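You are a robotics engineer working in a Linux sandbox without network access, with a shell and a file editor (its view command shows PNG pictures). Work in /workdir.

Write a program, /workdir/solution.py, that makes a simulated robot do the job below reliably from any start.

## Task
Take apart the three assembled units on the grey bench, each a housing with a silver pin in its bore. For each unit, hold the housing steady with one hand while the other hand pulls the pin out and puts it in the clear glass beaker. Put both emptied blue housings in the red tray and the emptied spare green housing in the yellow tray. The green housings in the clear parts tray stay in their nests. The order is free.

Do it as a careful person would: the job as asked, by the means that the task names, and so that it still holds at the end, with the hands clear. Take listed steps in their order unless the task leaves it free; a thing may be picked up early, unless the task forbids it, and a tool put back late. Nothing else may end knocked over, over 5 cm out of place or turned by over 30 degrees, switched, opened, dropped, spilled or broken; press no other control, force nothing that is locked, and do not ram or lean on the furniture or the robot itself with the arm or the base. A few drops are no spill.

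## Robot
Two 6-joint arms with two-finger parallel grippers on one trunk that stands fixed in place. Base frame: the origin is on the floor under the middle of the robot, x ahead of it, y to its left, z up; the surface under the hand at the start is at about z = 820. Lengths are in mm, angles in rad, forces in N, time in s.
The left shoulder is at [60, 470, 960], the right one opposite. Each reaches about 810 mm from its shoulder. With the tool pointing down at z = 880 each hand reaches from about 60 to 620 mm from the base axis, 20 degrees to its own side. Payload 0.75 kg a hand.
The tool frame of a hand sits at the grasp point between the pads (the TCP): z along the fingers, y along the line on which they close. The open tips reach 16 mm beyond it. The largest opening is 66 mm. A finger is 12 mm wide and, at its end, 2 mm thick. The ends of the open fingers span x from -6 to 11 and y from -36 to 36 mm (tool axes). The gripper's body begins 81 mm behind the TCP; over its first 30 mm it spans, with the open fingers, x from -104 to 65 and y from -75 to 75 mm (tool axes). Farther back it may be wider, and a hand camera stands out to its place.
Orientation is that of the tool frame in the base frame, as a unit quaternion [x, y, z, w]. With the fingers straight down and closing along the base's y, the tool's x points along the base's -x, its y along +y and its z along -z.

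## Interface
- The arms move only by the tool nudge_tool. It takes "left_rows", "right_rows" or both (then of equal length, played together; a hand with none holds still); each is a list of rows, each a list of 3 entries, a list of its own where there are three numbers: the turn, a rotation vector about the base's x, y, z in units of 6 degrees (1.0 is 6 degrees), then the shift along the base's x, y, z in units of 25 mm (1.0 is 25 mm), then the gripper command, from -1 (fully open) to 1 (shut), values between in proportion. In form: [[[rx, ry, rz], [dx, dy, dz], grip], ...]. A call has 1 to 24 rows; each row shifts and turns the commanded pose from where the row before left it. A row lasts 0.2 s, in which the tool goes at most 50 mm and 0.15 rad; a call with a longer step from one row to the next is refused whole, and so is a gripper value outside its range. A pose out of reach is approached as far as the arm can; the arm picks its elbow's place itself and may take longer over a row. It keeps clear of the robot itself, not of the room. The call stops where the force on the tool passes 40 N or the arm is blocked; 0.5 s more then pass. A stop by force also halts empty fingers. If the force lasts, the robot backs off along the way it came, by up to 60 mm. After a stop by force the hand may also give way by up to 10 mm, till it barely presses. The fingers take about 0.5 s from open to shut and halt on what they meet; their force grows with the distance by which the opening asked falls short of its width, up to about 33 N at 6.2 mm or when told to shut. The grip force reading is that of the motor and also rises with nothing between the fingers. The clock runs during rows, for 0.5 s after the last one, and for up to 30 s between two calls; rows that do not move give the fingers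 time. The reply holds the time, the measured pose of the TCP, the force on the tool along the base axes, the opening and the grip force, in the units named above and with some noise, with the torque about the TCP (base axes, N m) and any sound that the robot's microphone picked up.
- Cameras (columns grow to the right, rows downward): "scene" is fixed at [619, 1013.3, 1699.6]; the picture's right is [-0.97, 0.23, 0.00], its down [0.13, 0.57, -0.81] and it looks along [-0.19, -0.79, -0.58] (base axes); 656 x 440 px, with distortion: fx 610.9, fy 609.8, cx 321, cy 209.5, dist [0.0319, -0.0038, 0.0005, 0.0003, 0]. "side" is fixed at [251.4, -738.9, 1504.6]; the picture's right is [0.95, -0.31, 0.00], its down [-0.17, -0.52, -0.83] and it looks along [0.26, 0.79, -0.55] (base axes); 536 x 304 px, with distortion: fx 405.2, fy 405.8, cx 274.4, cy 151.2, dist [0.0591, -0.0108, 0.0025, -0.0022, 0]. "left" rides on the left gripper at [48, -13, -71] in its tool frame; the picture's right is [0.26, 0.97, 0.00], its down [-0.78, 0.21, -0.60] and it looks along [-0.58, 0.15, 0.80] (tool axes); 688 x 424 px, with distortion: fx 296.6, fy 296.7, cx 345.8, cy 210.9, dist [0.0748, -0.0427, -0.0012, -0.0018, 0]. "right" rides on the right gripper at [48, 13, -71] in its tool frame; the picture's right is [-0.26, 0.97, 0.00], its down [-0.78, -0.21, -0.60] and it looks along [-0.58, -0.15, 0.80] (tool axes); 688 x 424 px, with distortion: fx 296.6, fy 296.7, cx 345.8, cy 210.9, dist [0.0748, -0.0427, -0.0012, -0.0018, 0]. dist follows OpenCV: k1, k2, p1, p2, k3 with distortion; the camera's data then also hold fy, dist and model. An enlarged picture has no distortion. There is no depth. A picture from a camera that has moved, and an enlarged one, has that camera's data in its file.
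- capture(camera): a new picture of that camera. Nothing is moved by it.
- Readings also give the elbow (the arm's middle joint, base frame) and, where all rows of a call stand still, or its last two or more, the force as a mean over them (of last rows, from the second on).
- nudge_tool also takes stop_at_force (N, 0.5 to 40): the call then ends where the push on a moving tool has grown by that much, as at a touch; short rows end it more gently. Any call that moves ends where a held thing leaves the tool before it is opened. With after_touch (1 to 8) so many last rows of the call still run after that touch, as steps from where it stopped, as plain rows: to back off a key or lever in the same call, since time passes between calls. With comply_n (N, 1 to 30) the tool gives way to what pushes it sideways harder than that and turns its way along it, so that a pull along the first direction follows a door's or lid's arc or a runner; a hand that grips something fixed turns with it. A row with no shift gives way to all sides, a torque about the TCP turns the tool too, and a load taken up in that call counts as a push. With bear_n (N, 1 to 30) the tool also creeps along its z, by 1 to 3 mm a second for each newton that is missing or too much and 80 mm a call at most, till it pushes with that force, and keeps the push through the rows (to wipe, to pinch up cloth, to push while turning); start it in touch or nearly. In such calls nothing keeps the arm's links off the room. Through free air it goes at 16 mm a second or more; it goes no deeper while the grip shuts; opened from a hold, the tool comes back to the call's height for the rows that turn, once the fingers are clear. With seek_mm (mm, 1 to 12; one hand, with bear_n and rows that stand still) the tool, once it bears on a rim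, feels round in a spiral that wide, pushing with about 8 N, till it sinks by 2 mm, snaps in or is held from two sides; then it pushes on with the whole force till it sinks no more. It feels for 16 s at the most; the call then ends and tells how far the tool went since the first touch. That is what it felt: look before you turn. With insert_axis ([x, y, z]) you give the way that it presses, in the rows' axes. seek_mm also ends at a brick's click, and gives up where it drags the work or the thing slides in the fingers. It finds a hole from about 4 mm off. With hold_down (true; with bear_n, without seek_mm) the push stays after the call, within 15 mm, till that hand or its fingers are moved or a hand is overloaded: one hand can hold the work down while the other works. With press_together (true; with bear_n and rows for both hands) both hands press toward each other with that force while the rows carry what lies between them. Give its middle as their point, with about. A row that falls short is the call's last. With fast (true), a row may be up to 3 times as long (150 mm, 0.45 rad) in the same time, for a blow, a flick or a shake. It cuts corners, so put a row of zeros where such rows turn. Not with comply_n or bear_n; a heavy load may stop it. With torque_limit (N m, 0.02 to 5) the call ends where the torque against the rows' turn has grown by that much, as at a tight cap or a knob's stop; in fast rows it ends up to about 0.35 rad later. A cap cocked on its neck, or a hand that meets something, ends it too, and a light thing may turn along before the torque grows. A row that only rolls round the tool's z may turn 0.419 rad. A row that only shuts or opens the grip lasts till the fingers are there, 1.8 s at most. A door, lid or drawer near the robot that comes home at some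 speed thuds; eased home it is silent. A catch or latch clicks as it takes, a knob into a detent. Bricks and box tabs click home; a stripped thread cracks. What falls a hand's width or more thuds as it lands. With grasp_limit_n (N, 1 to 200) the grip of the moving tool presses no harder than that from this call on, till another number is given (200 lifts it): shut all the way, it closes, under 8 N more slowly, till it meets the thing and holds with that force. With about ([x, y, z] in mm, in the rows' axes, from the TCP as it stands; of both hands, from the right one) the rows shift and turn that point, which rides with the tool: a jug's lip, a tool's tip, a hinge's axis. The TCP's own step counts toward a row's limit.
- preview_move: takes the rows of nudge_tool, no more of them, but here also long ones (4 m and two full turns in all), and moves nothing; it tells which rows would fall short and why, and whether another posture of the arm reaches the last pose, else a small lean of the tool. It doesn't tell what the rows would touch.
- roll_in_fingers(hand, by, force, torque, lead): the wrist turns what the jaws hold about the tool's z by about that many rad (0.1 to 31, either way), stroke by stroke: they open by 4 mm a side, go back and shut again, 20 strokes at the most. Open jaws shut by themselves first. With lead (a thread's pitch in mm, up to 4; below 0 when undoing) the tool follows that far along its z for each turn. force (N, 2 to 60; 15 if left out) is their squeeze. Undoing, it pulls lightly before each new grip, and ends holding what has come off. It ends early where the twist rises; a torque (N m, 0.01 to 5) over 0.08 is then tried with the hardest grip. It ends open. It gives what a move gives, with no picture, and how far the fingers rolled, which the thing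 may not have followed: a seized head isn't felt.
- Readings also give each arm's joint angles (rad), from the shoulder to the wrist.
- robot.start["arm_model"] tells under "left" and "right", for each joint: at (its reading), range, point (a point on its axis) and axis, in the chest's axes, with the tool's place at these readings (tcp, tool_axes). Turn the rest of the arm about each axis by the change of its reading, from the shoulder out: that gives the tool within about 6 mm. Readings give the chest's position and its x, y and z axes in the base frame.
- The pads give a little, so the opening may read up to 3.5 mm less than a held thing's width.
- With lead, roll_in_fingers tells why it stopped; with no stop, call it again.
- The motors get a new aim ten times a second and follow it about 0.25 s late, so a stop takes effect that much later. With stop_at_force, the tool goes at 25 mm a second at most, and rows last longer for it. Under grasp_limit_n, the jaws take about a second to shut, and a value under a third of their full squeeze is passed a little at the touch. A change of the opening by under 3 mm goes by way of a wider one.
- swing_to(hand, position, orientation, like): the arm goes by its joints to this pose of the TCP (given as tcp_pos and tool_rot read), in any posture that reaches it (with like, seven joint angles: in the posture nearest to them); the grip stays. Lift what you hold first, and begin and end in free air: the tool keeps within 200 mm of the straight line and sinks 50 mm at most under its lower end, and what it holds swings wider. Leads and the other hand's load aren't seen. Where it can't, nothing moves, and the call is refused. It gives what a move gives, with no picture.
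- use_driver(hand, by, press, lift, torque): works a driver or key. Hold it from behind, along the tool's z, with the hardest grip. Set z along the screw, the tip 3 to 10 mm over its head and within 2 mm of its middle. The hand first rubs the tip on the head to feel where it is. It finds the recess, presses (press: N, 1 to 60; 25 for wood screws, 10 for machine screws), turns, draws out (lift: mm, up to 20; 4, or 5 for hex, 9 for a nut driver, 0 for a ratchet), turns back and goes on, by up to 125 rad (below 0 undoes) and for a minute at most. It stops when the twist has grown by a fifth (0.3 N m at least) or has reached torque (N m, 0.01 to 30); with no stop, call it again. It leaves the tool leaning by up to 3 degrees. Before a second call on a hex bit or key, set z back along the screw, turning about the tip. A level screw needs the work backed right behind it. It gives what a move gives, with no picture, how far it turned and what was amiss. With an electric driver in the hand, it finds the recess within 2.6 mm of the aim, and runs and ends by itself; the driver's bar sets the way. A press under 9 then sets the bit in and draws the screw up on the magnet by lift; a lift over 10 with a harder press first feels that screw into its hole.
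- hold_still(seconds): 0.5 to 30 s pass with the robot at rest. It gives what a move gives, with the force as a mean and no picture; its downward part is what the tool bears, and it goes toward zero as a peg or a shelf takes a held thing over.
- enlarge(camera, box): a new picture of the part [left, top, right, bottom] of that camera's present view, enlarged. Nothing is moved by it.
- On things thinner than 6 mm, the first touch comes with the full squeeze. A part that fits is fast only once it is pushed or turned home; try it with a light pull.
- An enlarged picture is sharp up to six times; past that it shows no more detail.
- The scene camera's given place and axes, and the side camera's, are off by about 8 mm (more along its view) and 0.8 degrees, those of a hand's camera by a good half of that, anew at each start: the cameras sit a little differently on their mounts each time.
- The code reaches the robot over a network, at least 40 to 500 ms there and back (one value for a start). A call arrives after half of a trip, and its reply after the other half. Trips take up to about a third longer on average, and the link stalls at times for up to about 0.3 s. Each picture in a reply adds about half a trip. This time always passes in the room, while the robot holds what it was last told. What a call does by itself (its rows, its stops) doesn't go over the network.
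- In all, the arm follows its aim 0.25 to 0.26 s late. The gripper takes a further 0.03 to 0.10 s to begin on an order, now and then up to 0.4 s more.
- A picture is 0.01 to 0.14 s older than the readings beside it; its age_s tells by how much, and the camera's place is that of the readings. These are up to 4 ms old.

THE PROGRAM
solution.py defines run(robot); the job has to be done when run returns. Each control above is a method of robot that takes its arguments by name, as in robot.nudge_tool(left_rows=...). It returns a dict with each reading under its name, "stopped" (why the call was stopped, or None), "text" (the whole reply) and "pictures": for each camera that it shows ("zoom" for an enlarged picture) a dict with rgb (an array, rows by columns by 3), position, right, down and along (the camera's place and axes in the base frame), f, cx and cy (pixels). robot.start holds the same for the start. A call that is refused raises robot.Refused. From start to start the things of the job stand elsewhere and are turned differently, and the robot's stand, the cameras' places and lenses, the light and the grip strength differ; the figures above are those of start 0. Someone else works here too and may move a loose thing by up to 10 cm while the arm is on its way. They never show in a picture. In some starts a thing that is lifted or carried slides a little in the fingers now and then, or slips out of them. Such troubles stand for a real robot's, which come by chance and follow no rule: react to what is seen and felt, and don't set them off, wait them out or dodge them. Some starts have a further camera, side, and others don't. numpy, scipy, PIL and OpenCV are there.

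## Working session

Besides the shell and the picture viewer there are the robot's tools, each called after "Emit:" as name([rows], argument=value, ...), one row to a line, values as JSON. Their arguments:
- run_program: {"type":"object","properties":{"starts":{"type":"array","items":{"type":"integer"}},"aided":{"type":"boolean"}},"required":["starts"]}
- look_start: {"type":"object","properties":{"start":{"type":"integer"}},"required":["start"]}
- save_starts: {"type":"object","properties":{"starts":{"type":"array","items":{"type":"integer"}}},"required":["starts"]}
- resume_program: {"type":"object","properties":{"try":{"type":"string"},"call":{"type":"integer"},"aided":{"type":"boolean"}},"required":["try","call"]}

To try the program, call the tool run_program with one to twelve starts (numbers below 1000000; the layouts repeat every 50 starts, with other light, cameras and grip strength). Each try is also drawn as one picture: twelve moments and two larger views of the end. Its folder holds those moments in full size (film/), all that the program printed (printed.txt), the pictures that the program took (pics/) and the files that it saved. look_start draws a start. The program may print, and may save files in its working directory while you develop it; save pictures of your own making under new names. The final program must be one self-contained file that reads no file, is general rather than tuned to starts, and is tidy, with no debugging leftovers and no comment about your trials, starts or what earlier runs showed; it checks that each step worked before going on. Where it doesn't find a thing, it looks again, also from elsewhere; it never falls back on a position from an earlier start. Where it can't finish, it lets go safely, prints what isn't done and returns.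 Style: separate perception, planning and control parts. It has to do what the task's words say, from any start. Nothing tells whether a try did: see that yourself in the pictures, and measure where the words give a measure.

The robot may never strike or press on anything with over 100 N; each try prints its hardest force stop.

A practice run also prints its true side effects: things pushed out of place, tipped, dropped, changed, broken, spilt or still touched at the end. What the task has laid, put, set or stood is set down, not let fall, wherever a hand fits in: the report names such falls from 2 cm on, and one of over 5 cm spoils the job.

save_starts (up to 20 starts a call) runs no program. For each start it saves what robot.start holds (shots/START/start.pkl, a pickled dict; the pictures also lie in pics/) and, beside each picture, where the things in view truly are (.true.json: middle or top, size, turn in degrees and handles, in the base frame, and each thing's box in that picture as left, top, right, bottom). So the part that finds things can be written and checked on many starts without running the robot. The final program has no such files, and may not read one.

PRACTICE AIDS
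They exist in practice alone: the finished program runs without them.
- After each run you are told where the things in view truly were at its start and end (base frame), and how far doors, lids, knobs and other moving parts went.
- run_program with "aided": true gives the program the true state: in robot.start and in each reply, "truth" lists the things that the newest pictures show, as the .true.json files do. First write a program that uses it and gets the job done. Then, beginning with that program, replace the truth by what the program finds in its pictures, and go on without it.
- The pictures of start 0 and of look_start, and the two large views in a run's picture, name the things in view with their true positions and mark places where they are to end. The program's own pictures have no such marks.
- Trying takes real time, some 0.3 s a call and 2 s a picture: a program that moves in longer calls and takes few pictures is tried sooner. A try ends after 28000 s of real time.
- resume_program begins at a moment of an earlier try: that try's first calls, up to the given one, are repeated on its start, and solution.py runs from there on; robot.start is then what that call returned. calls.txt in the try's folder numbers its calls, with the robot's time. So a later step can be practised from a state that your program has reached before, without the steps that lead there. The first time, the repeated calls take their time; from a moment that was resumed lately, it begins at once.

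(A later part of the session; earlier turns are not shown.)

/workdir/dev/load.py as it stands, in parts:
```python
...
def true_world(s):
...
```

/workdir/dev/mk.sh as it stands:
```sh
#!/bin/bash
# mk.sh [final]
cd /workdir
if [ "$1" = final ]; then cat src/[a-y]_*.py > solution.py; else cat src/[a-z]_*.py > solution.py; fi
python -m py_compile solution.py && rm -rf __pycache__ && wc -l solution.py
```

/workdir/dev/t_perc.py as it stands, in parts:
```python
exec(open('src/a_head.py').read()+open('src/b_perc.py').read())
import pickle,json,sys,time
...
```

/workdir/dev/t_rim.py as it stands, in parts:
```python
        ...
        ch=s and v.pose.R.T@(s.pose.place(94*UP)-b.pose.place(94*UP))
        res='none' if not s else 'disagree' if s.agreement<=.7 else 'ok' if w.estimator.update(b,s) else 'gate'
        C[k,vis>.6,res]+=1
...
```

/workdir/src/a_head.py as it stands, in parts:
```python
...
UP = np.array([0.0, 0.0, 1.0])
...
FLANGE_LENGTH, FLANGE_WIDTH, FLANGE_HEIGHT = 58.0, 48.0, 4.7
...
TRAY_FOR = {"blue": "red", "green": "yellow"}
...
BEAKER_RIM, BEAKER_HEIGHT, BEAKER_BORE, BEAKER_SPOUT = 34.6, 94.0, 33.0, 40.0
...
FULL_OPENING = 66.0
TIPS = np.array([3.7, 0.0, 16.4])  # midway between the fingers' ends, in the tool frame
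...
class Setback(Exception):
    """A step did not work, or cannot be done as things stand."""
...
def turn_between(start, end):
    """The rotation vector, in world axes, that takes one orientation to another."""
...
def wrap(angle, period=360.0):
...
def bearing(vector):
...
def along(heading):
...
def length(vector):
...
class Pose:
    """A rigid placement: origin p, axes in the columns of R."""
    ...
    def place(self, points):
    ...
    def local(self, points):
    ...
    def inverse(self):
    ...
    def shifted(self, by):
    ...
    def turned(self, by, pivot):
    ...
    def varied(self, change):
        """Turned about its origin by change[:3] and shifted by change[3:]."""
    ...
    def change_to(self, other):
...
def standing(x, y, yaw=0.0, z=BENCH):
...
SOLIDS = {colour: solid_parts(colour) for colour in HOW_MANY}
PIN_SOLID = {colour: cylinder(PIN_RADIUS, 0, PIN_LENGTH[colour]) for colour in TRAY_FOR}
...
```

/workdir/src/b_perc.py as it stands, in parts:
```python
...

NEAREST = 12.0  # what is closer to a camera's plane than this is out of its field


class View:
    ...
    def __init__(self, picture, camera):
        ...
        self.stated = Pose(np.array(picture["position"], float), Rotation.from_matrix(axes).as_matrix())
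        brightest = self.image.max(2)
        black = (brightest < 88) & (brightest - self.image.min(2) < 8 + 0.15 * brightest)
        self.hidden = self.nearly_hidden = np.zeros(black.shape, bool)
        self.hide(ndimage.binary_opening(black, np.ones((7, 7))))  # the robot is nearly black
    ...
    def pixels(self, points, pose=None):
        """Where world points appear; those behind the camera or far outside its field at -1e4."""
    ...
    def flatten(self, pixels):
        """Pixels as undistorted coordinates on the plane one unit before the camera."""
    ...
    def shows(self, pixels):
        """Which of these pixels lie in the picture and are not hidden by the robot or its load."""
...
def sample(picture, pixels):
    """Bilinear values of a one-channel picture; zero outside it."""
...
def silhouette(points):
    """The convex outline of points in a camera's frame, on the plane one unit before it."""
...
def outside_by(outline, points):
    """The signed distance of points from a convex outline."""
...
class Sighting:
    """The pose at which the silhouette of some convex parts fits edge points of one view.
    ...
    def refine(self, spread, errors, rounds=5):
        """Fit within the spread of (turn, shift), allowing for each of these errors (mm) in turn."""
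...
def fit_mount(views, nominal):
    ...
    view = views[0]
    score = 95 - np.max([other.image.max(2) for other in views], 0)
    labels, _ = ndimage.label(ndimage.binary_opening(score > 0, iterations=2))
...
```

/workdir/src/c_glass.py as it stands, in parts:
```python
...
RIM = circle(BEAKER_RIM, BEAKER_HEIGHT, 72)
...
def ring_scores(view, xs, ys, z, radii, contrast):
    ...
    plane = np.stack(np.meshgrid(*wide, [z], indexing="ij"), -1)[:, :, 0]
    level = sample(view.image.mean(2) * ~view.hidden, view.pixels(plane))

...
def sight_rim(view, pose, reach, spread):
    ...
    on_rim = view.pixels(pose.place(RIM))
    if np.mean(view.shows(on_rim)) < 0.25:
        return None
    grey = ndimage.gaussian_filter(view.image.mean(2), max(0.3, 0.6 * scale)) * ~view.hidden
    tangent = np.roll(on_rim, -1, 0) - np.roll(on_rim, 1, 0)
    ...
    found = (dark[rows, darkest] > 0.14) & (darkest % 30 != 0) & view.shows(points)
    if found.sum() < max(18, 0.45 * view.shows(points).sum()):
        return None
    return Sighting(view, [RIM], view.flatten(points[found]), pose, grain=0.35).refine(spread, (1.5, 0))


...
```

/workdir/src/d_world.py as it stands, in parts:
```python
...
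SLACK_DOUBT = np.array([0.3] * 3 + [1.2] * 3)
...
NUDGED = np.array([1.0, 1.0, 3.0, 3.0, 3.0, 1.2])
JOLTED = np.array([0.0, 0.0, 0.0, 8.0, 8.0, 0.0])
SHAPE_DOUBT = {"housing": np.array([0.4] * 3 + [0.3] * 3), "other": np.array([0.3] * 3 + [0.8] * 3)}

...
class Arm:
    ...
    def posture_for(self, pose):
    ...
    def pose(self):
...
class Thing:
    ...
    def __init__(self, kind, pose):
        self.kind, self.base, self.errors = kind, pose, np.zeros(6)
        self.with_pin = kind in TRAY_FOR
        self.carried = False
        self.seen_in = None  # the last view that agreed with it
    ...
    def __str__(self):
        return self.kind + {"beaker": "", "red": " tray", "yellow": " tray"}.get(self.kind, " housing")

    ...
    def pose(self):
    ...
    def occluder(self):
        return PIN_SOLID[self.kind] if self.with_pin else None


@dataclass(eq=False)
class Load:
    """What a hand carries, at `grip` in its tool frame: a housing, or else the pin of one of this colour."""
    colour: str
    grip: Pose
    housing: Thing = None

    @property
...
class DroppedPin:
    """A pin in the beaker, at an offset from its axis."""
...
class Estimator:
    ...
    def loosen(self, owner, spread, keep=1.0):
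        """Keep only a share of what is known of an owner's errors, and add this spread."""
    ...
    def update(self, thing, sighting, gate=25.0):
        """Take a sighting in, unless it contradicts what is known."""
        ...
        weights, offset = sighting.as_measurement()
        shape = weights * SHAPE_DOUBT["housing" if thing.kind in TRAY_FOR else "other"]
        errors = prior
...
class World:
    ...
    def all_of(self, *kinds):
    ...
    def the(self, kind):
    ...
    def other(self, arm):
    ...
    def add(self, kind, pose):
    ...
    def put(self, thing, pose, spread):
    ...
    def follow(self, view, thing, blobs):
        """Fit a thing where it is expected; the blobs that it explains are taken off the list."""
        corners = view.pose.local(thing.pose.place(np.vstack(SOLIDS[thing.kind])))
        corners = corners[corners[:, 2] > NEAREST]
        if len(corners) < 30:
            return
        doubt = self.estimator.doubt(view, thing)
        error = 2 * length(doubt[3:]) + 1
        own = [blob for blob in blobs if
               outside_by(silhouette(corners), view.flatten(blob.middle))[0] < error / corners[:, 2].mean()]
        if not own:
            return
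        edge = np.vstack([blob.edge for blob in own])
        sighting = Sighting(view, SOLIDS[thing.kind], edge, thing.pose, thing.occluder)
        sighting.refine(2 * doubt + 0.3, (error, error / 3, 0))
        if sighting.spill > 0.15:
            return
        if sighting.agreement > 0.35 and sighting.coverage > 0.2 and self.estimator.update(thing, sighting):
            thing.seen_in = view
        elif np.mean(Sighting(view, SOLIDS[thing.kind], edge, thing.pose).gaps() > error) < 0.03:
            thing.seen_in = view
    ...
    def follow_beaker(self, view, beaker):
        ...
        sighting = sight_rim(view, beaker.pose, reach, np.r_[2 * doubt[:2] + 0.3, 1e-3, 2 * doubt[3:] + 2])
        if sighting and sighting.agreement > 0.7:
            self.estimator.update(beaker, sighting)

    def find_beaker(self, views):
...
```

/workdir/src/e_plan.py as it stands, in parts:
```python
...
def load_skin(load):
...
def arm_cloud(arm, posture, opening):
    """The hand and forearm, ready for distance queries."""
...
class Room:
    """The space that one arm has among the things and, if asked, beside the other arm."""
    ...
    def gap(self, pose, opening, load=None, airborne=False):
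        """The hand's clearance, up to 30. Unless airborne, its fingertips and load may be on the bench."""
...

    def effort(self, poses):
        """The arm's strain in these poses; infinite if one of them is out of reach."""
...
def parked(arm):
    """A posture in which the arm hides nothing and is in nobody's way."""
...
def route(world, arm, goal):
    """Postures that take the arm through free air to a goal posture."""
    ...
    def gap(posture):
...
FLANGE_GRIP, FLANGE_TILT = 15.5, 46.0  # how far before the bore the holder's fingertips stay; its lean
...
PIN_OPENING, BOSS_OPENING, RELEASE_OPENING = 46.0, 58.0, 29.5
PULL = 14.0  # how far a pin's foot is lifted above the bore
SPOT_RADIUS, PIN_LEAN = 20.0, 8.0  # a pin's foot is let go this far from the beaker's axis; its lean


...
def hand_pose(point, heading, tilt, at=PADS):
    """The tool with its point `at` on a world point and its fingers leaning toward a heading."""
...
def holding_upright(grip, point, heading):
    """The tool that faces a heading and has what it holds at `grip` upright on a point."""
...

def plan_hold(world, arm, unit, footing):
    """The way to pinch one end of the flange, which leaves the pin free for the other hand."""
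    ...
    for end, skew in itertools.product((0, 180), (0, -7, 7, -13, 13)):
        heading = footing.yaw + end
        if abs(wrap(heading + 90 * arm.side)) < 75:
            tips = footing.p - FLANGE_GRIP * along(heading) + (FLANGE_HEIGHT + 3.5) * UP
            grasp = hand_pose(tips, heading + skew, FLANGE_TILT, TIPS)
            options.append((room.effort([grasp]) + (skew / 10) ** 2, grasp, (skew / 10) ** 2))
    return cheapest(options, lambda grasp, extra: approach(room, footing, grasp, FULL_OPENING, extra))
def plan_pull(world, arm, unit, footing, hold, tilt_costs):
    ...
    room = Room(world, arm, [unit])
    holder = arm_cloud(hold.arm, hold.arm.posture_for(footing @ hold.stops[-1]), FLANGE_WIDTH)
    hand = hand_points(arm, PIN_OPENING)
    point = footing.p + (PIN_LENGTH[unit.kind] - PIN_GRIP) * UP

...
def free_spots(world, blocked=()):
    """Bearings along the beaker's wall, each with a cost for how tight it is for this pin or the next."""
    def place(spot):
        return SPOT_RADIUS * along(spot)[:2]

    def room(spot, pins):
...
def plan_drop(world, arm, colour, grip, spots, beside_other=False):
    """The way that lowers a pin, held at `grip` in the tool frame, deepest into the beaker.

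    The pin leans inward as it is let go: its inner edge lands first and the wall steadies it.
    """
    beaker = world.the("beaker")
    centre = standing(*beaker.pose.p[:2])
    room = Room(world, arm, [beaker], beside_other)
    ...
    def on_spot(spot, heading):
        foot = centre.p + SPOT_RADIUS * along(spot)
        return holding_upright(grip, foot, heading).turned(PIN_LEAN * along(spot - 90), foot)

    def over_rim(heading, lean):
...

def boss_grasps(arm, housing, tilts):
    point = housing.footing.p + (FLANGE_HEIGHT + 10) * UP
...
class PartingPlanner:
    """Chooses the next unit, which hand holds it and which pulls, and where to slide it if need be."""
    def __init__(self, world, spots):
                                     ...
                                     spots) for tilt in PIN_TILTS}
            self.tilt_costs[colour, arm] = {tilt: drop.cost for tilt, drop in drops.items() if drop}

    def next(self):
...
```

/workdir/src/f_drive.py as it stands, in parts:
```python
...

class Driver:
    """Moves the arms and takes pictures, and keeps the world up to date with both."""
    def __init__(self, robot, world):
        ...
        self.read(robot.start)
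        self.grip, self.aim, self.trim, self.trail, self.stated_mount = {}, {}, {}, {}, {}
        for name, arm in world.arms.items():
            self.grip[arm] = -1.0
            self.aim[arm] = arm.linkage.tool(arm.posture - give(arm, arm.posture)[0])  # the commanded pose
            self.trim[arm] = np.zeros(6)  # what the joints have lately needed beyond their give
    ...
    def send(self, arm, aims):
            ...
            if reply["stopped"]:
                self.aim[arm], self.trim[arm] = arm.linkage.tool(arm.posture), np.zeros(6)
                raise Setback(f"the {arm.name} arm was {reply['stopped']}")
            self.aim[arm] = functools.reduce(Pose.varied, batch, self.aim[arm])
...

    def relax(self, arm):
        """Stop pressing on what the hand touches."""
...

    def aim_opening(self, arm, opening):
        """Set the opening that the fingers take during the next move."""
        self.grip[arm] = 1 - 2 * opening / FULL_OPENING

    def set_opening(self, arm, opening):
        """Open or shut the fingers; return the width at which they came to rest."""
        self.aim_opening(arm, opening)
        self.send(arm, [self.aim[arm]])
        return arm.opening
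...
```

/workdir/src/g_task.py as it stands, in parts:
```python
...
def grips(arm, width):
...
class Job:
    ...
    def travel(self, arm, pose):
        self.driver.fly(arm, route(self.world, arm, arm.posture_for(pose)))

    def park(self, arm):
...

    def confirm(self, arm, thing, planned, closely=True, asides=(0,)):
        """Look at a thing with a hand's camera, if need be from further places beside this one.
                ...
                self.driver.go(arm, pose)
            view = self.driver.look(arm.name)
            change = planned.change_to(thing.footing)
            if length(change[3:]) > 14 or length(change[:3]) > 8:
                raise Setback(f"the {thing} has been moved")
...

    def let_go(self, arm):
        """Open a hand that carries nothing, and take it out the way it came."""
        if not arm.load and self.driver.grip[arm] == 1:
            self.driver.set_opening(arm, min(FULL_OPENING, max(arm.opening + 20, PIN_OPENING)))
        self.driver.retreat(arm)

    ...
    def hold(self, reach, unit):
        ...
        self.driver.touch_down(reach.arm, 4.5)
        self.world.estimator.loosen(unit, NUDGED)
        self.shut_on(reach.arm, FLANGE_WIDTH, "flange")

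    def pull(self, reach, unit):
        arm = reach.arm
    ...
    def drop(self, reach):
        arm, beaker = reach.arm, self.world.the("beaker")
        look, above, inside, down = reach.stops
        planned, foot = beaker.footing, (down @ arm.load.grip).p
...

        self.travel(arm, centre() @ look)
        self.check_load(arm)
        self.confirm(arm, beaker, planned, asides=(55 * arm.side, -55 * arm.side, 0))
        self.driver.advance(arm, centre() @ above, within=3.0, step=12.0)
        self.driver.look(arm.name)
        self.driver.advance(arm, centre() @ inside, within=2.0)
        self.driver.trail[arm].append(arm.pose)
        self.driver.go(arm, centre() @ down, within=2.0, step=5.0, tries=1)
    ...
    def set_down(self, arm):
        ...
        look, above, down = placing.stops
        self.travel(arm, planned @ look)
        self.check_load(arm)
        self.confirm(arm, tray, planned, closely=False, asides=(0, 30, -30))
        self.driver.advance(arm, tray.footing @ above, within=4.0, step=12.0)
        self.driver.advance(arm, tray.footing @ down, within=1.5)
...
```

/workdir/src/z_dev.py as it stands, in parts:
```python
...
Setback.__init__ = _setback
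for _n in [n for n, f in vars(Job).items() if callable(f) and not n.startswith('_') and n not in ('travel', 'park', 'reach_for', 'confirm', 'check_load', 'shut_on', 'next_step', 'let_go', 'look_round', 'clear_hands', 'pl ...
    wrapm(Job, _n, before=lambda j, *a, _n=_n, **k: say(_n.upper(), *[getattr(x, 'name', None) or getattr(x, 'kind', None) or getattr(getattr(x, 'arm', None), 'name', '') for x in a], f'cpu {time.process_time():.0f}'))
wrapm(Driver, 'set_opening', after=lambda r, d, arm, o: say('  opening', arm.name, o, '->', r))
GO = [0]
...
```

```bash
cd /workdir && export OMP_NUM_THREADS=1 && python - <<'E'
import re
p='src/c_glass.py'; s=open(p).read()
s=s.replace("level = sample(view.image.mean(2) * ~view.hidden, view.pixels(plane))","level = sample(view.brightness * ~view.hidden, view.pixels(plane))")
s=s.replace("grey = ndimage.gaussian_filter(view.image.mean(2), max(0.3, 0.6 * scale)) * ~view.hidden","grey = ndimage.gaussian_filter(view.brightness, max(0.3, 0.6 * scale)) * ~view.hidden")
s=s.replace("""    if found.sum() < max(18, 0.45 * view.shows(points).sum()):
        return None
    return Sighting(view, [RIM], view.flatten(points[found]), pose, grain=0.35).refine(spread, (1.5, 0))
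""","""    enough = max(24, 0.45 * view.shows(points).sum())
    if found.sum() < enough:
        return None
    sighting = Sighting(view, [RIM], view.flatten(points[found]), pose, grain=0.35).refine(spread, (1.5, 0))
    return sighting if sighting.agreement * found.sum() >= 0.9 * enough else None
""")
open(p,'w').write(s)
p='src/b_perc.py'; s=open(p).read()
s=s.replace("""        brightest = self.image.max(2)
        black = (brightest < 88) & (brightest - self.image.min(2) < 8 + 0.15 * brightest)
""","""        self.brightness = self.image.max(2)
        black = (self.brightness < 88) & (self.brightness - self.image.min(2) < 8 + 0.15 * self.brightness)
""")
s=s.replace("np.max([other.image.max(2) for other in views], 0)","np.max([other.brightness for other in views], 0)")
open(p,'w').write(s)
p='src/d_world.py'; s=open(p).read()
s=s.replace('''"other": np.array([0.3] * 3 + [0.8] * 3)}''','''"beaker": np.array([0.5] * 3 + [0.8] * 3),
               "tray": np.array([0.5] * 3 + [1.5] * 3)}''')
s=s.replace('''shape = weights * SHAPE_DOUBT["housing" if thing.kind in TRAY_FOR else "other"]''','''shape = weights * SHAPE_DOUBT[thing.sort]''')
s=s.replace('''        self.kind, self.base, self.errors = kind, pose, np.zeros(6)
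''','''        self.kind, self.base, self.errors = kind, pose, np.zeros(6)
        self.sort = "housing" if kind in TRAY_FOR else "beaker" if kind == "beaker" else "tray"
''')
s=s.replace('''        return self.kind + {"beaker": "", "red": " tray", "yellow": " tray"}.get(self.kind, " housing")''','''        return self.kind if self.kind == self.sort else f"{self.kind} {self.sort}"''')
s=s.replace('''        if sighting and sighting.agreement > 0.7:
            self.estimator.update(beaker, sighting)
''','''        if sighting and not self.estimator.update(beaker, sighting) and view.camera in self.arms.values():
            self.estimator.loosen(beaker, JOLTED)
            self.estimator.loosen(view.camera, np.r_[np.zeros(9), 2 * SLACK_DOUBT])
            self.estimator.update(beaker, sighting)
''')
s=s.replace('''        edge = np.vstack([blob.edge for blob in own])
        sighting = Sighting(view, SOLIDS[thing.kind], edge, thing.pose, thing.occluder)
''','''        edge = np.vstack([blob.edge for blob in own])
        for twin in self.all_of(thing.kind):  # the blobs of two like things may run together
            if twin is not thing and not twin.carried and corners_in(view, twin) is not None:
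                edge = edge[~within_outline(corners_in(view, twin), edge, error)]
        if len(edge) < 24:
            return
        sighting = Sighting(view, SOLIDS[thing.kind], edge, thing.pose, thing.occluder)
''')
s=s.replace('''        corners = view.pose.local(thing.pose.place(np.vstack(SOLIDS[thing.kind])))
        corners = corners[corners[:, 2] > NEAREST]
        if len(corners) < 30:
            return
        doubt = self.estimator.doubt(view, thing)
        error = 2 * length(doubt[3:]) + 1
        own = [blob for blob in blobs if
               outside_by(silhouette(corners), view.flatten(blob.middle))[0] < error / corners[:, 2].mean()]
        if not own:
            return
''','''        doubt = self.estimator.doubt(view, thing)
        error = 2 * length(doubt[3:]) + 1
        own = [blob for blob in blobs if thing.covers(view, view.flatten(blob.middle), error)[0]]
        if not own:
            return
''')
s=s.replace('''            if twin is not thing and not twin.carried and corners_in(view, twin) is not None:
                edge = edge[~within_outline(corners_in(view, twin), edge, error)]
''','''            if twin is not thing and not twin.carried:
                edge = edge[~twin.covers(view, edge, error)]
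''')
s=s.replace('''        return PIN_SOLID[self.kind] if self.with_pin else None
''','''        return PIN_SOLID[self.kind] if self.with_pin else None

    def covers(self, view, points, margin):
        """Which of a view's flattened points lie within a margin (mm) of this thing's outline."""
        corners = view.pose.local(self.pose.place(np.vstack(SOLIDS[self.kind])))
        corners = corners[corners[:, 2] > NEAREST]
        if len(corners) < 30:
            return np.zeros(len(points), bool)
        return outside_by(silhouette(corners), points) < margin / corners[:, 2].mean()
''')
open(p,'w').write(s)
p='src/b_perc.py'; s=open(p).read()
open(p,'w').write(s)
p='dev/t_rim.py'; s=open(p).read()
s=s.replace("'disagree' if s.agreement<=.7 else ","")
open(p,'w').write(s)
E
grep -n "grain" src/*.py; timeout 550 python dev/t_rim.py 017_start0 017_start1 017_start2 017_start4 017_start5 017_start6
```

```text
src/b_perc.py:164:    def __init__(self, view, parts, edge, pose, occluder=None, grain=0.17):
src/b_perc.py:169:        self.noise = max(0.4 / view.f, grain / self.distance)
src/c_glass.py:67:    sighting = Sighting(view, [RIM], view.flatten(points[found]), pose, grain=0.35).refine(spread, (1.5, 0))
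017_start0 ['41ha:gate v0.6 a0.93 n27 [ -4.1   6.3 -12.7]', '80sc:none v1.0', '185ha:none v0.8', '221ha:gate v0.7 a0.69 n35 [ 6.2  4.4 -5.8]', '233ha:gate v0.7 a0.79 n28 [ -8.5   9.1 -15.8]']
017_start1 ['42ha:gate v0.7 a0.93 n30 [-1.7  4.2 -6.7]']
017_start2 ['74ha:gate v1.0 a0.95 n40 [-9.8 11.3  6.7]', '113ha:gate v0.7 a0.93 n41 [-0.5  1.5 -6.9]', '122si:none v1.0', '184ha:gate v0.8 a0.92 n37 [-1.2 -1.9  2. ]']
017_start4 ['168ha:none v0.6', '181ha:none v0.6']
017_start5 ['225ha:none v0.8', '241ha:none v0.8', '253ha:none v0.9', '267ha:none v0.6']
017_start6 ['30ha:gate v0.9 a0.89 n36 [ 3.2 -0.4 -7.1]', '39si:none v1.0', '50ha:gate v0.7 a0.84 n37 [ 7.2  2.1 -8.3]', '79si:none v1.0', '105si:none v1.0', '120si:none v1.0', '144ha:gate v0.7 a0.88 n34 [-2.1 -0.6  3.2]', '170si:none v1.0', '195si:none v1.0', '200ha:none v0.9', '219si:none v1.0', '224ha:none v0.8', '253si:none v1.0', '265si:none v1.0', '286si:none v1.0', '309si:none v1.0']
[(('hand', np.False_, 'gate'), 2), (('hand', np.False_, 'none'), 59), (('hand', np.False_, 'ok'), 11), (('hand', np.True_, 'gate'), 10), (('hand', np.True_, 'none'), 9), (('hand', np.True_, 'ok'), 54), (('scene', np.True_, 'none'), 1), (('scene', np.True_, 'ok'), 57), (('side', np.True_, 'none'), 12), (('side', np.True_, 'ok'), 46)]
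```

```bash
cd /workdir && export OMP_NUM_THREADS=1 && python dev/t_rim2.py 017_start0:41,221,233 017_start1:42 017_start2:74,113,184 017_start6:30,50,144 017_start5:253,241 >/dev/null
```

```text
(no output)
```

View /workdir/dev/m.png

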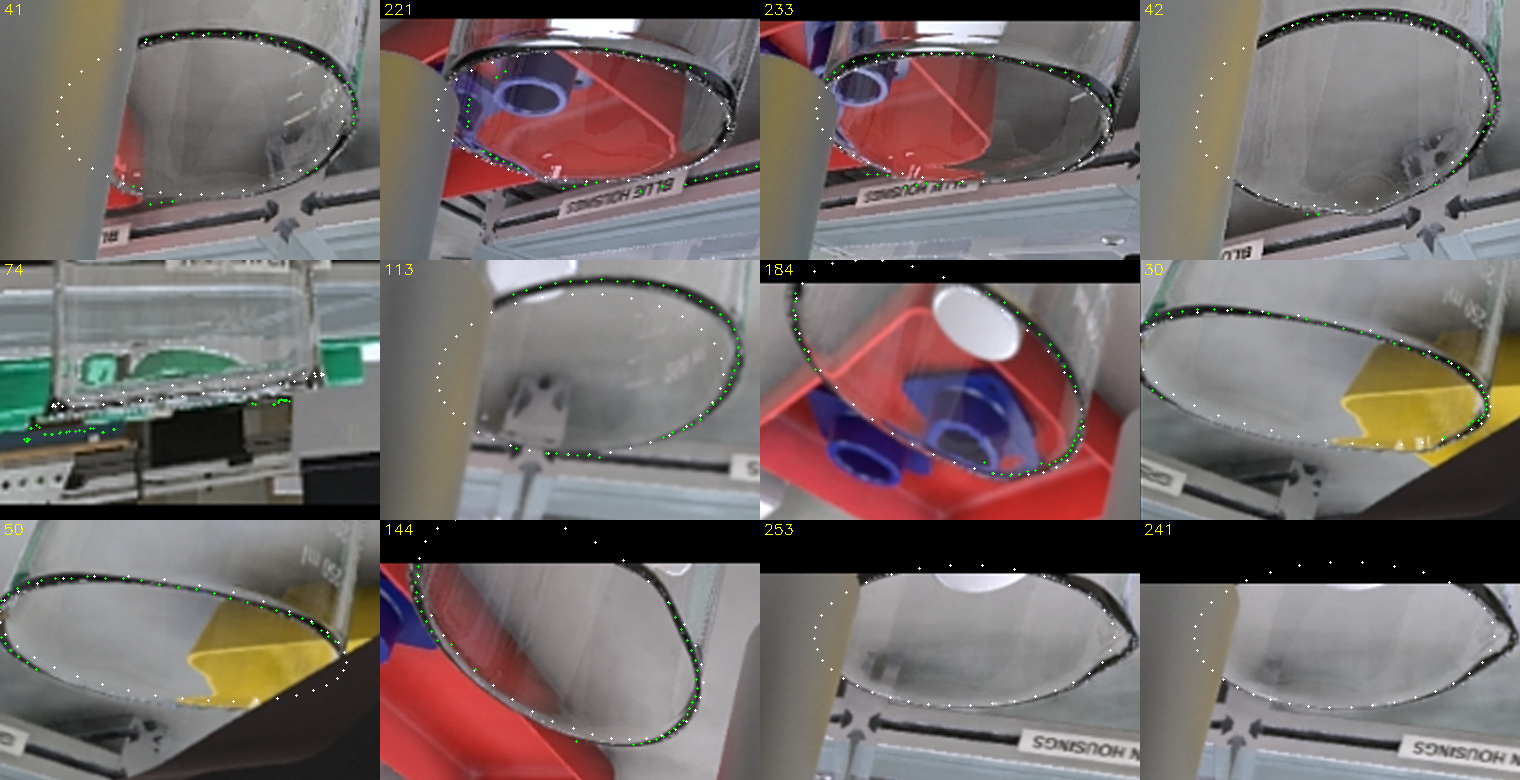

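```bash
cd /workdir && export OMP_NUM_THREADS=1 && python - <<'E'
def edit(p, *pairs):
    s=open(p).read()
    for a,b in pairs:
        assert s.count(a)==1,(p,a,s.count(a))
        s=s.replace(a,b)
    open(p,'w').write(s)
open('dev/ed.py','w').write('''def edit(p, *pairs):
    p='/workdir/'+p; s=open(p).read()
    for a,b in pairs:
        assert s.count(a)==1,(p,a,s.count(a))
        s=s.replace(a,b)
    open(p,'w').write(s)
def between(p, start, end, new):
    p='/workdir/'+p; s=open(p).read()
    assert s.count(start)==1,(p,start,s.count(start))
    i=s.index(start); j=s.index(end,i+1) if end else len(s)
    open(p,'w').write(s[:i]+new+s[j:])
''')
import sys; sys.path.insert(0,'dev')
from ed import *
edit('src/c_glass.py',("""    if np.mean(view.shows(on_rim)) < 0.25:
""","""    if np.mean(view.shows(on_rim)) < 0.75 or -ray[2] < 0.3 * distance:
"""),("enough = max(24, 0.45 * view.shows(points).sum())","enough = 0.45 * view.shows(on_rim).sum()"))
edit('src/d_world.py',("if sighting and not self.estimator.update(beaker, sighting) and view.camera in self.arms.values():",
 "if sighting and not self.estimator.update(beaker, sighting) and sighting.coverage > 0.7:"),
 ("""            self.estimator.loosen(view.camera, np.r_[np.zeros(9), 2 * SLACK_DOUBT])
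""","""            if view.camera in self.arms.values():
                self.estimator.loosen(view.camera, np.r_[np.zeros(9), 2 * SLACK_DOUBT])
"""),
 ("sighting = Sighting(view, SOLIDS[thing.kind], edge, thing.pose, thing.occluder)\n","sighting = Sighting(view, SOLIDS[thing.kind], edge, thing.pose, thing.occluder, GRAIN[thing.sort])\n"))
edit('src/b_perc.py',("occluder=None, grain=0.17):","occluder=None, grain=GRAIN[\"housing\"]):"),
 ("out of its field\n","out of its field\nGRAIN = {\"housing\": 0.17, \"tray\": 0.5, \"beaker\": 0.35}  # how closely outlines keep to their models\n"))
edit('src/c_glass.py',("grain=0.35","grain=GRAIN[\"beaker\"]"))

# ---- planning
edit('src/e_plan.py',
("SPOT_RADIUS, PIN_LEAN = 20.0, 8.0  # a pin's foot is let go this far from the beaker's axis; its lean\n",
 """# How far from the beaker's axis a pin's foot is let go, and its lean. The empty beaker is light and
# must not be struck; later the wall steadies each pin.
FIRST_DROP, LATER_DROP = (12.0, 3.0), (20.0, 8.0)
"""),
("""    def effort(self, poses):""","""    def admits(self, pose):
        \"\"\"Whether the hand, as it is now, can wait in this pose.\"\"\"
        load = self.arm.load and load_skin(self.arm.load)
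        return self.effort([pose]) < np.inf and self.gap(pose, self.arm.opening, load, airborne=True) > 12

    def effort(self, poses):"""),
("""def plan_hold(world, arm, unit, footing):""","""def beside(pose):
    \"\"\"Further places from which to look, if the view from this one will not do.\"\"\"
    return [pose.shifted(aside * pose.R[:, 1] + 10 * UP - 15 * pose.R[:, 0]) for aside in (30, -30)]


def in_line_with(footing, hand):
    \"\"\"A housing's footing once the fingers have turned its flange square to them.\"\"\"
    return standing(*footing.p[:2], footing.yaw + wrap(bearing(hand.R[:, 2]) - footing.yaw, 180), footing.p[2])


def plan_hold(world, arm, unit, footing):"""),
("""        heading = footing.yaw + end
        if abs(wrap(heading + 90 * arm.side)) < 75:
            tips = footing.p - FLANGE_GRIP * along(heading) + (FLANGE_HEIGHT + 3.5) * UP
            grasp = hand_pose(tips, heading + skew, FLANGE_TILT, TIPS)
""","""        heading = footing.yaw + end + skew
        if abs(wrap(heading + 90 * arm.side)) < 75:
            tips = footing.p - FLANGE_GRIP * along(heading) + (FLANGE_HEIGHT + 3.5) * UP
            grasp = hand_pose(tips, heading, FLANGE_TILT, TIPS)
"""),
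("""    holder = arm_cloud(hold.arm, hold.arm.posture_for(footing @ hold.stops[-1]), FLANGE_WIDTH)
""","""    holder = arm_cloud(hold.arm, hold.arm.posture_for(footing @ hold.stops[-1]), FLANGE_WIDTH)
    footing = in_line_with(footing, footing @ hold.stops[-1])
"""),
("""    def place(spot):
        return SPOT_RADIUS * along(spot)[:2]
""","""    def place(spot):
        return LATER_DROP[0] * along(spot)[:2]
"""),
("""    The pin leans inward as it is let go: its inner edge lands first and the wall steadies it.
    \"\"\"
    beaker = world.the("beaker")
""","""    The pin leans inward as it is let go, so that it lands on its inner edge and rocks toward the wall.
    \"\"\"
    beaker, (radius, pin_lean) = world.the("beaker"), LATER_DROP if world.dropped else FIRST_DROP
"""),
("""        foot = centre.p + SPOT_RADIUS * along(spot)
        return holding_upright(grip, foot, heading).turned(PIN_LEAN * along(spot - 90), foot)
""","""        foot = centre.p + radius * along(spot)
        return holding_upright(grip, foot, heading).turned(pin_lean * along(spot - 90), foot)
"""),
("""def boss_grasps(""","""def beaker_lookouts(world, arm, heading):
    \"\"\"Poses from which the hand's camera shows the whole rim, to either side of the held pin.\"\"\"
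    room, rim = Room(world, arm, beside_other=True), world.the("beaker").pose.place(BEAKER_HEIGHT * UP)
    upright = holding_upright(arm.load.grip, rim, heading)

    def lookout(across, lean):
        tool = upright.turned(lean * upright.R[:, 1], rim)
        camera, ray = tool @ arm.mount, np.array([across * arm.side, -0.46, 1.0])
        return tool.shifted(rim - camera.place(180 * ray / length(ray)))

    choices = ([lookout(across, lean) for lean in (12, 6, 0, -6)] for across in (-0.3, 0.53))
    return [pose for poses in choices for pose in itertools.islice(filter(room.admits, poses), 1)]


def boss_grasps("""),
("""            self.tilt_costs[colour, arm] = {tilt: drop.cost for tilt, drop in drops.items() if drop}
""","""            risk = 5.0 if colour == "blue" and not world.dropped else 0.0  # only the short pin can lie flat
            self.tilt_costs[colour, arm] = {tilt: drop.cost + risk for tilt, drop in drops.items() if drop}
"""))

# ---- driver
edit('src/f_drive.py',
("""                self.aim[arm], self.trim[arm] = arm.linkage.tool(arm.posture), np.zeros(6)
""","""                self.aim[arm], self.trim[arm] = resting_aim(arm), np.zeros(6)
"""),
("self.aim[arm] = arm.linkage.tool(arm.posture - give(arm, arm.posture)[0])  # the commanded pose","self.aim[arm] = resting_aim(arm)  # the commanded pose"),
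("""class Driver:""","""def resting_aim(arm):
    \"\"\"The commanded pose that just bears the arm's weight where it is.\"\"\"
    return arm.linkage.tool(arm.posture - give(arm, arm.posture)[0])


class Driver:"""))
between('src/f_drive.py',"    def relax(self, arm):","    def aim_opening",'''    def relax(self, arm, share=1.0):
        """Give up a share of the push on what the hand touches."""
        self.trim[arm] *= 1 - share
        self.send(arm, [self.aim[arm].varied(share * self.aim[arm].change_to(resting_aim(arm)))])

    def touch_down(self, arm, depth):
        """Rest the hand lightly on what is less than this depth below."""
        goal = arm.pose.shifted(-depth * UP)
        for share in (0.7, 0.4, 0.2):
            self.go(arm, goal, step=4.0)
            touch = arm.pose.place(TIPS)[2]
            self.relax(arm, share)
            if arm.pose.place(TIPS)[2] < min(touch + 1, goal.place(TIPS)[2] + 0.8 * depth):
                return

''')

# ---- job
between('src/g_task.py',"    def confirm(self","    def let_go",'''    def watch(self, arm, thing, planned):
        """Look with a hand's camera; the thing must still be where the plan has it."""
        view = self.driver.look(arm.name)
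        change = planned.change_to(thing.footing)
        if length(change[3:]) > 14 or length(change[:3]) > 8:
            raise Setback(f"the {thing} has been moved")
        return view

    def confirm(self, arm, thing, planned, lookouts, views_wanted=1):
        """Go from one lookout to the next till enough views have measured a thing."""
        room, views = Room(self.world, arm, beside_other=True), []
        for pose in lookouts:
            if views_wanted and (not views or room.admits(pose)):
                self.travel(arm, pose)
                views.append(self.watch(arm, thing, planned))
                views_wanted -= (thing.seen_in if thing.sort == "tray" else thing.measured_in) is views[-1]
        if thing.seen_in not in views:
            raise Setback(f"the {arm.name} hand's camera does not show the {thing}")

    # ---- Gripping and letting go ----

    def reach_for(self, reach, thing, held=False):
        arm, planned = reach.arm, thing.footing
        hover, near, grasp = reach.stops
        self.driver.aim_opening(arm, reach.opening)
        self.confirm(arm, thing, planned, [planned @ hover] + beside(planned @ hover))
        self.travel(arm, planned @ hover)
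        self.driver.advance(arm, thing.footing @ near, within=3.0, step=12.0)
        if self.watch(arm, thing, planned) is not thing.seen_in and not held:
            raise Setback(f"the {thing} is no longer before the {arm.name} hand")
        self.driver.advance(arm, thing.footing @ grasp, within=1.5)

    def shut_on(self, arm, width, what):
        """Grip with full force, but close no farther than that needs: a miss then flings nothing away."""
        self.driver.set_opening(arm, width - 8.5)
        if not grips(arm, width):
            raise Setback(f"the {arm.name} hand missed the {what}")

''')
edit('src/g_task.py',
("""        self.driver.fly(arm, route(self.world, arm, arm.posture_for(pose)))
""","""        if length(arm.pose.p - pose.p) > 12 or length(turn_between(arm.pose.R, pose.R)) > 4:
            self.driver.fly(arm, route(self.world, arm, arm.posture_for(pose)))
"""),
("""        if not arm.load and self.driver.grip[arm] == 1:
            self.driver.set_opening(arm, min(FULL_OPENING, max(arm.opening + 20, PIN_OPENING)))
""","""        if not arm.load and arm in self.shut:
            self.driver.set_opening(arm, min(FULL_OPENING, max(arm.opening + 20, PIN_OPENING)))
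"""),
("""        self.driver.set_opening(arm, width - 8.5)
""","""        self.shut.add(arm)
        self.driver.set_opening(arm, width - 8.5)
"""),
("""        self.world.estimator.loosen(unit, NUDGED)
        self.shut_on(reach.arm, FLANGE_WIDTH, "flange")
""","""        self.world.estimator.loosen(unit, NUDGED)
        self.shut_on(reach.arm, FLANGE_WIDTH, "flange")
        unit.base = unit.base.turned(wrap(in_line_with(unit.footing, reach.arm.pose).yaw - unit.pose.yaw) * UP, unit.base.p)
"""),
("""        self.travel(arm, centre() @ look)
        self.check_load(arm)
        self.confirm(arm, beaker, planned, asides=(55 * arm.side, -55 * arm.side, 0))
""","""        self.confirm(arm, beaker, planned, beaker_lookouts(self.world, arm, bearing(above.R[:, 2])), 2)
        self.travel(arm, centre() @ before)
        self.check_load(arm)
"""),
("look, above, inside, down = reach.stops","before, above, inside, down = reach.stops"),
("""        self.driver.look(arm.name)
        self.driver.advance(arm, centre() @ inside, within=2.0)
""","""        self.driver.advance(arm, centre() @ inside, within=2.0)
"""),
("""        self.travel(arm, planned @ look)
        self.check_load(arm)
        self.confirm(arm, tray, planned, closely=False, asides=(0, 30, -30))
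""","""        self.confirm(arm, tray, planned, [planned @ look] + beside(planned @ look))
        self.travel(arm, planned @ look)
        self.check_load(arm)
"""))
# the driver knows whether the fingers are told to squeeze
edit('src/g_task.py',("""        self.shut.add(arm)
""",""),("arm in self.shut:","self.driver.shut[arm]:"),
("self.driver.set_opening(arm, width - 8.5)","self.driver.set_opening(arm, width - 8.5, shut=True)"))
edit('src/f_drive.py',("""    def aim_opening(self, arm, opening):""","""    def aim_opening(self, arm, opening, shut=False):"""),
("self.grip[arm] = 1 - 2 * opening / FULL_OPENING","self.grip[arm], self.shut[arm] = 1 - 2 * opening / FULL_OPENING, shut"),
("def set_opening(self, arm, opening):","def set_opening(self, arm, opening, shut=False):"),("self.aim_opening(arm, opening)\n","self.aim_opening(arm, opening, shut)\n"),
("self.grip, self.aim, self.trim, self.trail, self.stated_mount = {}, {}, {}, {}, {}","self.grip, self.shut, self.aim, self.trim, self.trail, self.stated_mount = {}, {}, {}, {}, {}, {}"),
("self.grip[arm] = -1.0","self.grip[arm], self.shut[arm] = -1.0, False"))
edit('src/z_dev.py',("after=lambda r, d, arm, o: say","after=lambda r, d, arm, o, **k: say"),("'confirm', ","'confirm', 'watch', "))
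E
cat dev/load.py
cat > dev/t_plan.py <<'E'
exec(open('/workdir/dev/load.py').read())
def desc(r,f): 
    g=f@r.stops[-1]; z=g.R[:,2]; return f'{r.arm.name[0].upper()} h{bearing(z):.0f} t{np.degrees(np.arccos(-z[2])):.0f} c{r.cost:.1f}'
for s in eval(sys.argv[1]):
    w=true_world(s); t0=time.time(); B=w.the('beaker').pose.p
    for a in w.arms.values(): a.mount=Pose(np.array([48,-13*a.side,-71.]),Rotation.from_matrix(np.array([[.26*a.side,.97,0],[-.78,.21*a.side,-.6],[-.58,.15*a.side,.8]]).T).as_matrix())
    print(s,'beaker',B[:2],[int(length((B-a.linkage.shoulder)[:2])) for a in w.arms.values()],flush=True)
    for it in range(int(sys.argv[2]) if sys.argv[2:] else 3):
        pp=PartingPlanner(w,free_spots(w)); P=pp.next()
        if not P: print('   STUCK',[(u.kind,u.pose.p[:2]) for u in pp.units],[(k[0],k[1].name,list(v)) for k,v in pp.tilt_costs.items()]); break
        u=P.unit; hold,pull=P.hold,P.pull
        if P.slide: print(f'   slide {u.kind} {u.pose.p[:2]} -> {P.footing.p[:2]} {P.footing.yaw:.0f} {desc(P.slide,u.footing)} {time.time()-t0:.0f}s'); w.put(u,P.footing,NUDGED)
        f=u.footing
        hold.arm.posture=hold.arm.posture_for(f@hold.stops[-1]); hold.arm.opening=48; g=pull.stops[-1].inverse()
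        d2=plan_drop(w,pull.arm,u.kind,g,free_spots(w),True)
        d=plan_drop(w,pull.arm,u.kind,g,free_spots(w),False); u.with_pin=False
        pull.arm.load=Load(u.kind,g); pull.arm.opening=24; L=beaker_lookouts(w,pull.arm,bearing(d.stops[1].R[:,2])); pull.arm.load=None; hold.arm.posture=parked(hold.arm)
        ft=(d.stops[-1]@g).p; w.dropped.append(DroppedPin(u.kind,16*ft[:2]/length(ft[:2])))
        line=f'   {u.kind:5s} {f.p[:2]} c{P.cost:.1f} hold {desc(hold,f)} | pull {desc(pull,f)} | drop {desc(d,standing(0,0))} spot {bearing(ft):.0f} foot {ft[2]:.0f} stay {d2 and round(d2.cost,1)} look {[int(np.degrees(np.arccos(-p.R[2,2]))) for p in L]} {time.time()-t0:.0f}s'
        if sys.argv[2:]: print(line); continue
        pk=plan_pick_up(w,u)
        if not pk: print(line,' NO PICK'); w.things.remove(u); continue
        g=pk.stops[-1].inverse(); sd=plan_set_down(w,pk.arm,u,g); tf=w.the(TRAY_FOR[u.kind]).footing
        print(line,f'| pick {desc(pk,f)} set {desc(sd,tf)} {(sd.stops[-1]@g).p[:2]} {time.time()-t0:.0f}s',flush=True); w.put(u,tf@sd.stops[-1]@g,NUDGED)
E
(timeout 500 python dev/t_plan.py "range(0,15)" 1 > dev/p0.txt 2>&1 &) ; timeout 500 python dev/t_plan.py "range(15,30)" 1 > dev/p1.txt 2>&1; sleep 10; cat dev/p0.txt dev/p1.txt | paste -sd' ' | sed -E 's/ +/ /g; s/ ([0-9]+ beaker)/\n\1/g' | cut -c1-220
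```

```text
import glob,pickle,json,sys,time
exec(''.join(open(f).read() for f in sorted(glob.glob('/workdir/src/[a-y]_*.py'))))
np.set_printoptions(precision=1,suppress=True,linewidth=220)
KIND={'bearing housing':'blue','spare bearing housing':'green','reject tray':'red','hold tray':'yellow','lab beaker':'beaker'}
def true_things(s):
    T={}
    for f in glob.glob(f'/workdir/shots/{s}/pics/*.true.json'):
        for t in json.load(open(f))['things']:
            if t['name'] in KIND and (t['centre'][2]<850 or 'beaker' in t['name']): T[t['name'],tuple(t['centre'])]=t
    return [(KIND[t['name']],standing(*t['centre'][:2],t['yaw'])) for k,t in sorted(T.items())]
def true_world(s):
    S=pickle.load(open(f'/workdir/shots/{s}/start.pkl','rb')); w=World(S)
    for k,p in true_things(s): w.add(k,p)
    w.row=np.mean([u.pose.p[:2] for u in w.all_of('green','blue')],0)
    for a in w.arms.values(): a.posture=parked(a)
    return w
0 beaker [569. 1.] [692, 693] blue [ 360. -150.] c14.6 hold R h90 t46 c0.4 | pull L h-88 t47 c14.2 | drop L h-55 t50 c8.9 spot -60 foot 44 stay 8.9 look [35, 35] 7s
1 beaker [587. 35.] [683, 729] blue [ 360. -100.] c14.5 hold R h90 t46 c0.4 | pull L h-86 t42 c14.1 | drop L h-52 t45 c8.7 spot -60 foot 42 stay 8.7 look [30, 36] 5s
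2 beaker [564. 32.] [667, 711] blue [ 360. -100.] c14.3 hold R h90 t46 c0.4 | pull L h-86 t42 c14.0 | drop L h-53 t45 c8.5 spot -60 foot 42 stay 8.5 look [30, 30] 5s
3 beaker [485. 1.] [632, 634] green [360. 110.] c12.4 hold L h-90 t46 c0.4 | pull R h87 t42 c12.1 | drop R h60 t45 c10.2 spot 60 foot 50 stay 10.2 look [30, 30] 5s
4 beaker [529. -55.] [703, 626] green [410. 110.] c13.2 hold L h-90 t46 c0.3 | pull R h83 t42 c12.9 | drop R h54 t45 c10.7 spot 60 foot 52 stay 10.7 look [30, 30] 5s
5 beaker [555. -60.] [725, 642] green [410. 60.] c12.3 hold L h-90 t46 c0.3 | pull R h93 t42 c11.9 | drop R h63 t45 c10.2 spot 60 foot 50 stay 10.2 look [30, 30] 5s
6 beaker [553. -8.] [686, 675] green [410. 110.] c15.6 hold L h-77 t46 c2.9 | pull R h82 t42 c12.7 | drop R h55 t45 c10.1 spot 60 foot 50 stay 10.1 look [30, 30] 6s
7 beaker [644. 37.] [727, 773] blue [ 410. -100.] c16.7 hold R h90 t46 c0.3 | pull L h-82 t52 c16.3 | drop L h-35 t54 c10.2 spot -0 foot 48 stay 10.2 look [40, 46] 3s
8 beaker [507. 22.] [632, 664] green [360. 160.] c12.6 hold L h-90 t46 c0.4 | pull R h89 t42 c12.2 | drop R h60 t45 c10.1 spot 60 foot 50 stay 10.1 look [30, 30] 7s
9 beaker [639. 15.] [736, 755] green [360. 160.] c17.7 hold L h-90 t46 c0.4 | pull R h77 t57 c17.3 | drop R h39 t59 c13.5 spot -0 foot 60 stay 13.5 look [45, 51] 3s
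10 beaker [513. 1.] [651, 653] green [410. 110.] c13.3 hold L h-90 t46 c0.3 | pull R h71 t42 c13.0 | drop R h58 t45 c10.1 spot 60 foot 50 stay 10.1 look [30, 30] 6s
11 beaker [574. -46.] [728, 666] green [360. 110.] c12.4 hold L h-90 t46 c0.4 | pull R h87 t42 c12.0 | drop R h63 t45 c10.2 spot 60 foot 50 stay 10.2 look [36, 30] 5s
12 beaker [491. -45.] [671, 605] green [360. 110.] c12.4 hold L h-90 t46 c0.4 | pull R h87 t42 c12.0 | drop R h-3 t45 c10.2 spot -0 foot 50 stay 10.2 look [30, 48] 5s
13 beaker [642. 10.] [741, 754] green [410. 110.] c17.4 hold L h-90 t46 c0.4 | pull R h83 t57 c17.1 | drop R h38 t59 c13.4 spot -0 foot 60 stay 13.4 look [45, 51] 2s
14 beaker [528. 89.] [603, 729] green [410. 110.] c14.9 hold L h-90 t46 c0.3 | pull R h83 t52 c14.6 | drop R h50 t55 c11.8 spot 60 foot 56 stay 11.8 look [39, 46] 3s
15 beaker [494. -53.] [679, 601] blue [ 410. -200.] c18.8 hold R h90 t46 c0.3 | pull L h-62 t52 c18.4 | drop L h-28 t55 c9.9 spot -60 foot 48 stay 9.9 look [39, 46] 7s
16 beaker [624. -8.] [739, 729] blue [ 410. -150.] c18.2 hold R h90 t46 c0.3 | pull L h-85 t52 c17.9 | drop L h-41 t55 c11.2 spot -60 foot 48 stay 11.2 look [40, 46] 4s
17 beaker [584. 2.] [702, 704] green [360. 160.] c14.3 hold L h-90 t46 c0.4 | pull R h77 t47 c13.9 | drop R h54 t50 c11.2 spot 60 foot 54 stay 11.2 look [35, 35] 5s
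18 beaker [635. 24.] [727, 757] blue [ 360. -100.] c16.9 hold R h90 t46 c0.4 | pull L h-86 t47 c16.5 | drop L h-39 t50 c11.0 spot -60 foot 46 stay 11.0 look [35, 47] 4s
19 beaker [504. -19.] [660, 632] green [360. 110.] c12.5 hold L h-90 t46 c0.4 | pull R h87 t42 c12.1 | drop R h58 t45 c10.3 spot 60 foot 50 stay 10.3 look [30, 30] 7s
20 beaker [506. 35.] [622, 673] green [410. 160.] c14.3 hold L h-90 t46 c0.3 | pull R h73 t47 c14.0 | drop R h61 t50 c10.8 spot 60 foot 52 stay 10.8 look [35, 35] 6s
21 beaker [583. 58.] [665, 743] blue [ 410. -100.] c14.4 hold R h90 t46 c0.3 | pull L h-94 t42 c14.0 | drop L h-51 t45 c8.5 spot -60 foot 42 stay 8.5 look [30, 30] 5s
22 beaker [625. 16.] [724, 745] green [460. 110.] c15.4 hold L h-90 t46 c0.3 | pull R h79 t57 c15.1 | drop R h28 t60 c12.8 spot 0 foot 58 stay 12.8 look [45, 51] 4s
23 beaker [561. -48.] [720, 654] green [460. 60.] c13.5 hold L h-90 t46 c0.3 | pull R h65 t42 c13.2 | drop R h64 t45 c10.2 spot 60 foot 50 stay 10.2 look [30, 30] 5s
24 beaker [624. -12.] [741, 726] green [410. 110.] c17.0 hold L h-83 t46 c1.7 | pull R h76 t52 c15.3 | drop R h38 t54 c12.0 spot -0 foot 58 stay 12.0 look [40, 46] 4s
25 beaker [674. -68.] [816, 733] green [410. 60.] c15.4 hold L h-90 t46 c0.3 | pull R h81 t57 c15.0 | drop R h46 t60 c12.3 spot 60 foot 58 stay 12.3 look [45, 45] 2s
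26 beaker [621. -21.] [745, 718] green [410. 110.] c14.7 hold L h-90 t46 c0.4 | pull R h83 t52 c14.3 | drop R h51 t55 c11.5 spot 60 foot 56 stay 11.5 look [40, 40] 3s
27 beaker [501. 9.] [637, 651] blue [410. -20.] c18.6 hold L h-77 t46 c4.5 | pull R h87 t42 c14.1 | drop R h59 t45 c8.5 spot 60 foot 42 stay 9.0 look [30] 5s
28 beaker [664. -80.] [816, 719] green [360. 60.] c15.6 hold L h-90 t46 c0.4 | pull R h84 t47 c15.2 | drop R h31 t50 c12.2 spot -0 foot 56 stay 12.2 look [35, 41] 2s
29 beaker [611. 38.] [700, 749] blue [ 410. -100.] c15.2 hold R h90 t46 c0.3 | pull L h-94 t47 c14.9 | drop L h-51 t50 c9.1 spot -60 foot 44 stay 9.1 look [35, 35] 4s
```

```bash
cd /workdir && export OMP_NUM_THREADS=1 && python - <<'E'
import sys; sys.path.insert(0,'dev')
from ed import *
between('src/e_plan.py',"def beside(pose):","def in_line_with",'''def lookouts(world, arm, tool, point):
    """Poses, turned much like this one, in which the camera shows a point clear of the fingers and load."""
    room = Room(world, arm, beside_other=True)

    def lookout(across, lean):
        leaning, ray = tool.turned(lean * tool.R[:, 1], point), np.array([across * arm.side, -0.46, 1.0])
        return leaning.shifted(point - (leaning @ arm.mount).place(180 * ray / length(ray)))

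    choices = ((lookout(across, lean) for lean in (12, 6, 0, -6)) for across in (-0.3, 0.53))
    return [pose for poses in choices for pose in itertools.islice(filter(room.admits, poses), 1)]


''')
between('src/e_plan.py',"def beaker_lookouts","def boss_grasps","")
between('src/g_task.py',"    def confirm(self","    # ---- Gripping",'''    def confirm(self, arm, thing, planned, poses, views_wanted=1):
        """Look from one pose after another till enough views have measured a thing."""
        views = []
        for pose in poses:
            if views_wanted:
                self.travel(arm, pose)
                views.append(self.watch(arm, thing, planned))
                views_wanted -= (thing.seen_in if thing.sort == "tray" else thing.measured_in) is views[-1]
        if thing.seen_in not in views:
            raise Setback(f"the {arm.name} hand's camera does not show the {thing}")

    def arrive(self, arm, thing, planned, pose):
        """Travel to a pose before a thing, and make sure of the thing's place."""
        self.confirm(arm, thing, planned, [pose] + lookouts(self.world, arm, pose, planned.p + 10 * UP))
        self.travel(arm, pose)

''')
edit('src/g_task.py',("""        self.confirm(arm, thing, planned, [planned @ hover] + beside(planned @ hover))
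        self.travel(arm, planned @ hover)
""","""        self.arrive(arm, thing, planned, planned @ hover)
"""),("""        self.confirm(arm, tray, planned, [planned @ look] + beside(planned @ look))
        self.travel(arm, planned @ look)
""","""        self.arrive(arm, tray, planned, planned @ look)
"""),("beaker_lookouts(self.world, arm, bearing(above.R[:, 2])), 2)","lookouts(self.world, arm, above, planned.p + BEAKER_HEIGHT * UP), 2)"))
edit('dev/t_plan.py',("beaker_lookouts(w,pull.arm,bearing(d.stops[1].R[:,2]))","lookouts(w,pull.arm,d.stops[1],B+94*UP)"))
edit('src/z_dev.py',("'confirm', ","'confirm', 'arrive', "))
E
dev/mk.sh
```

```text
2029 solution.py
```

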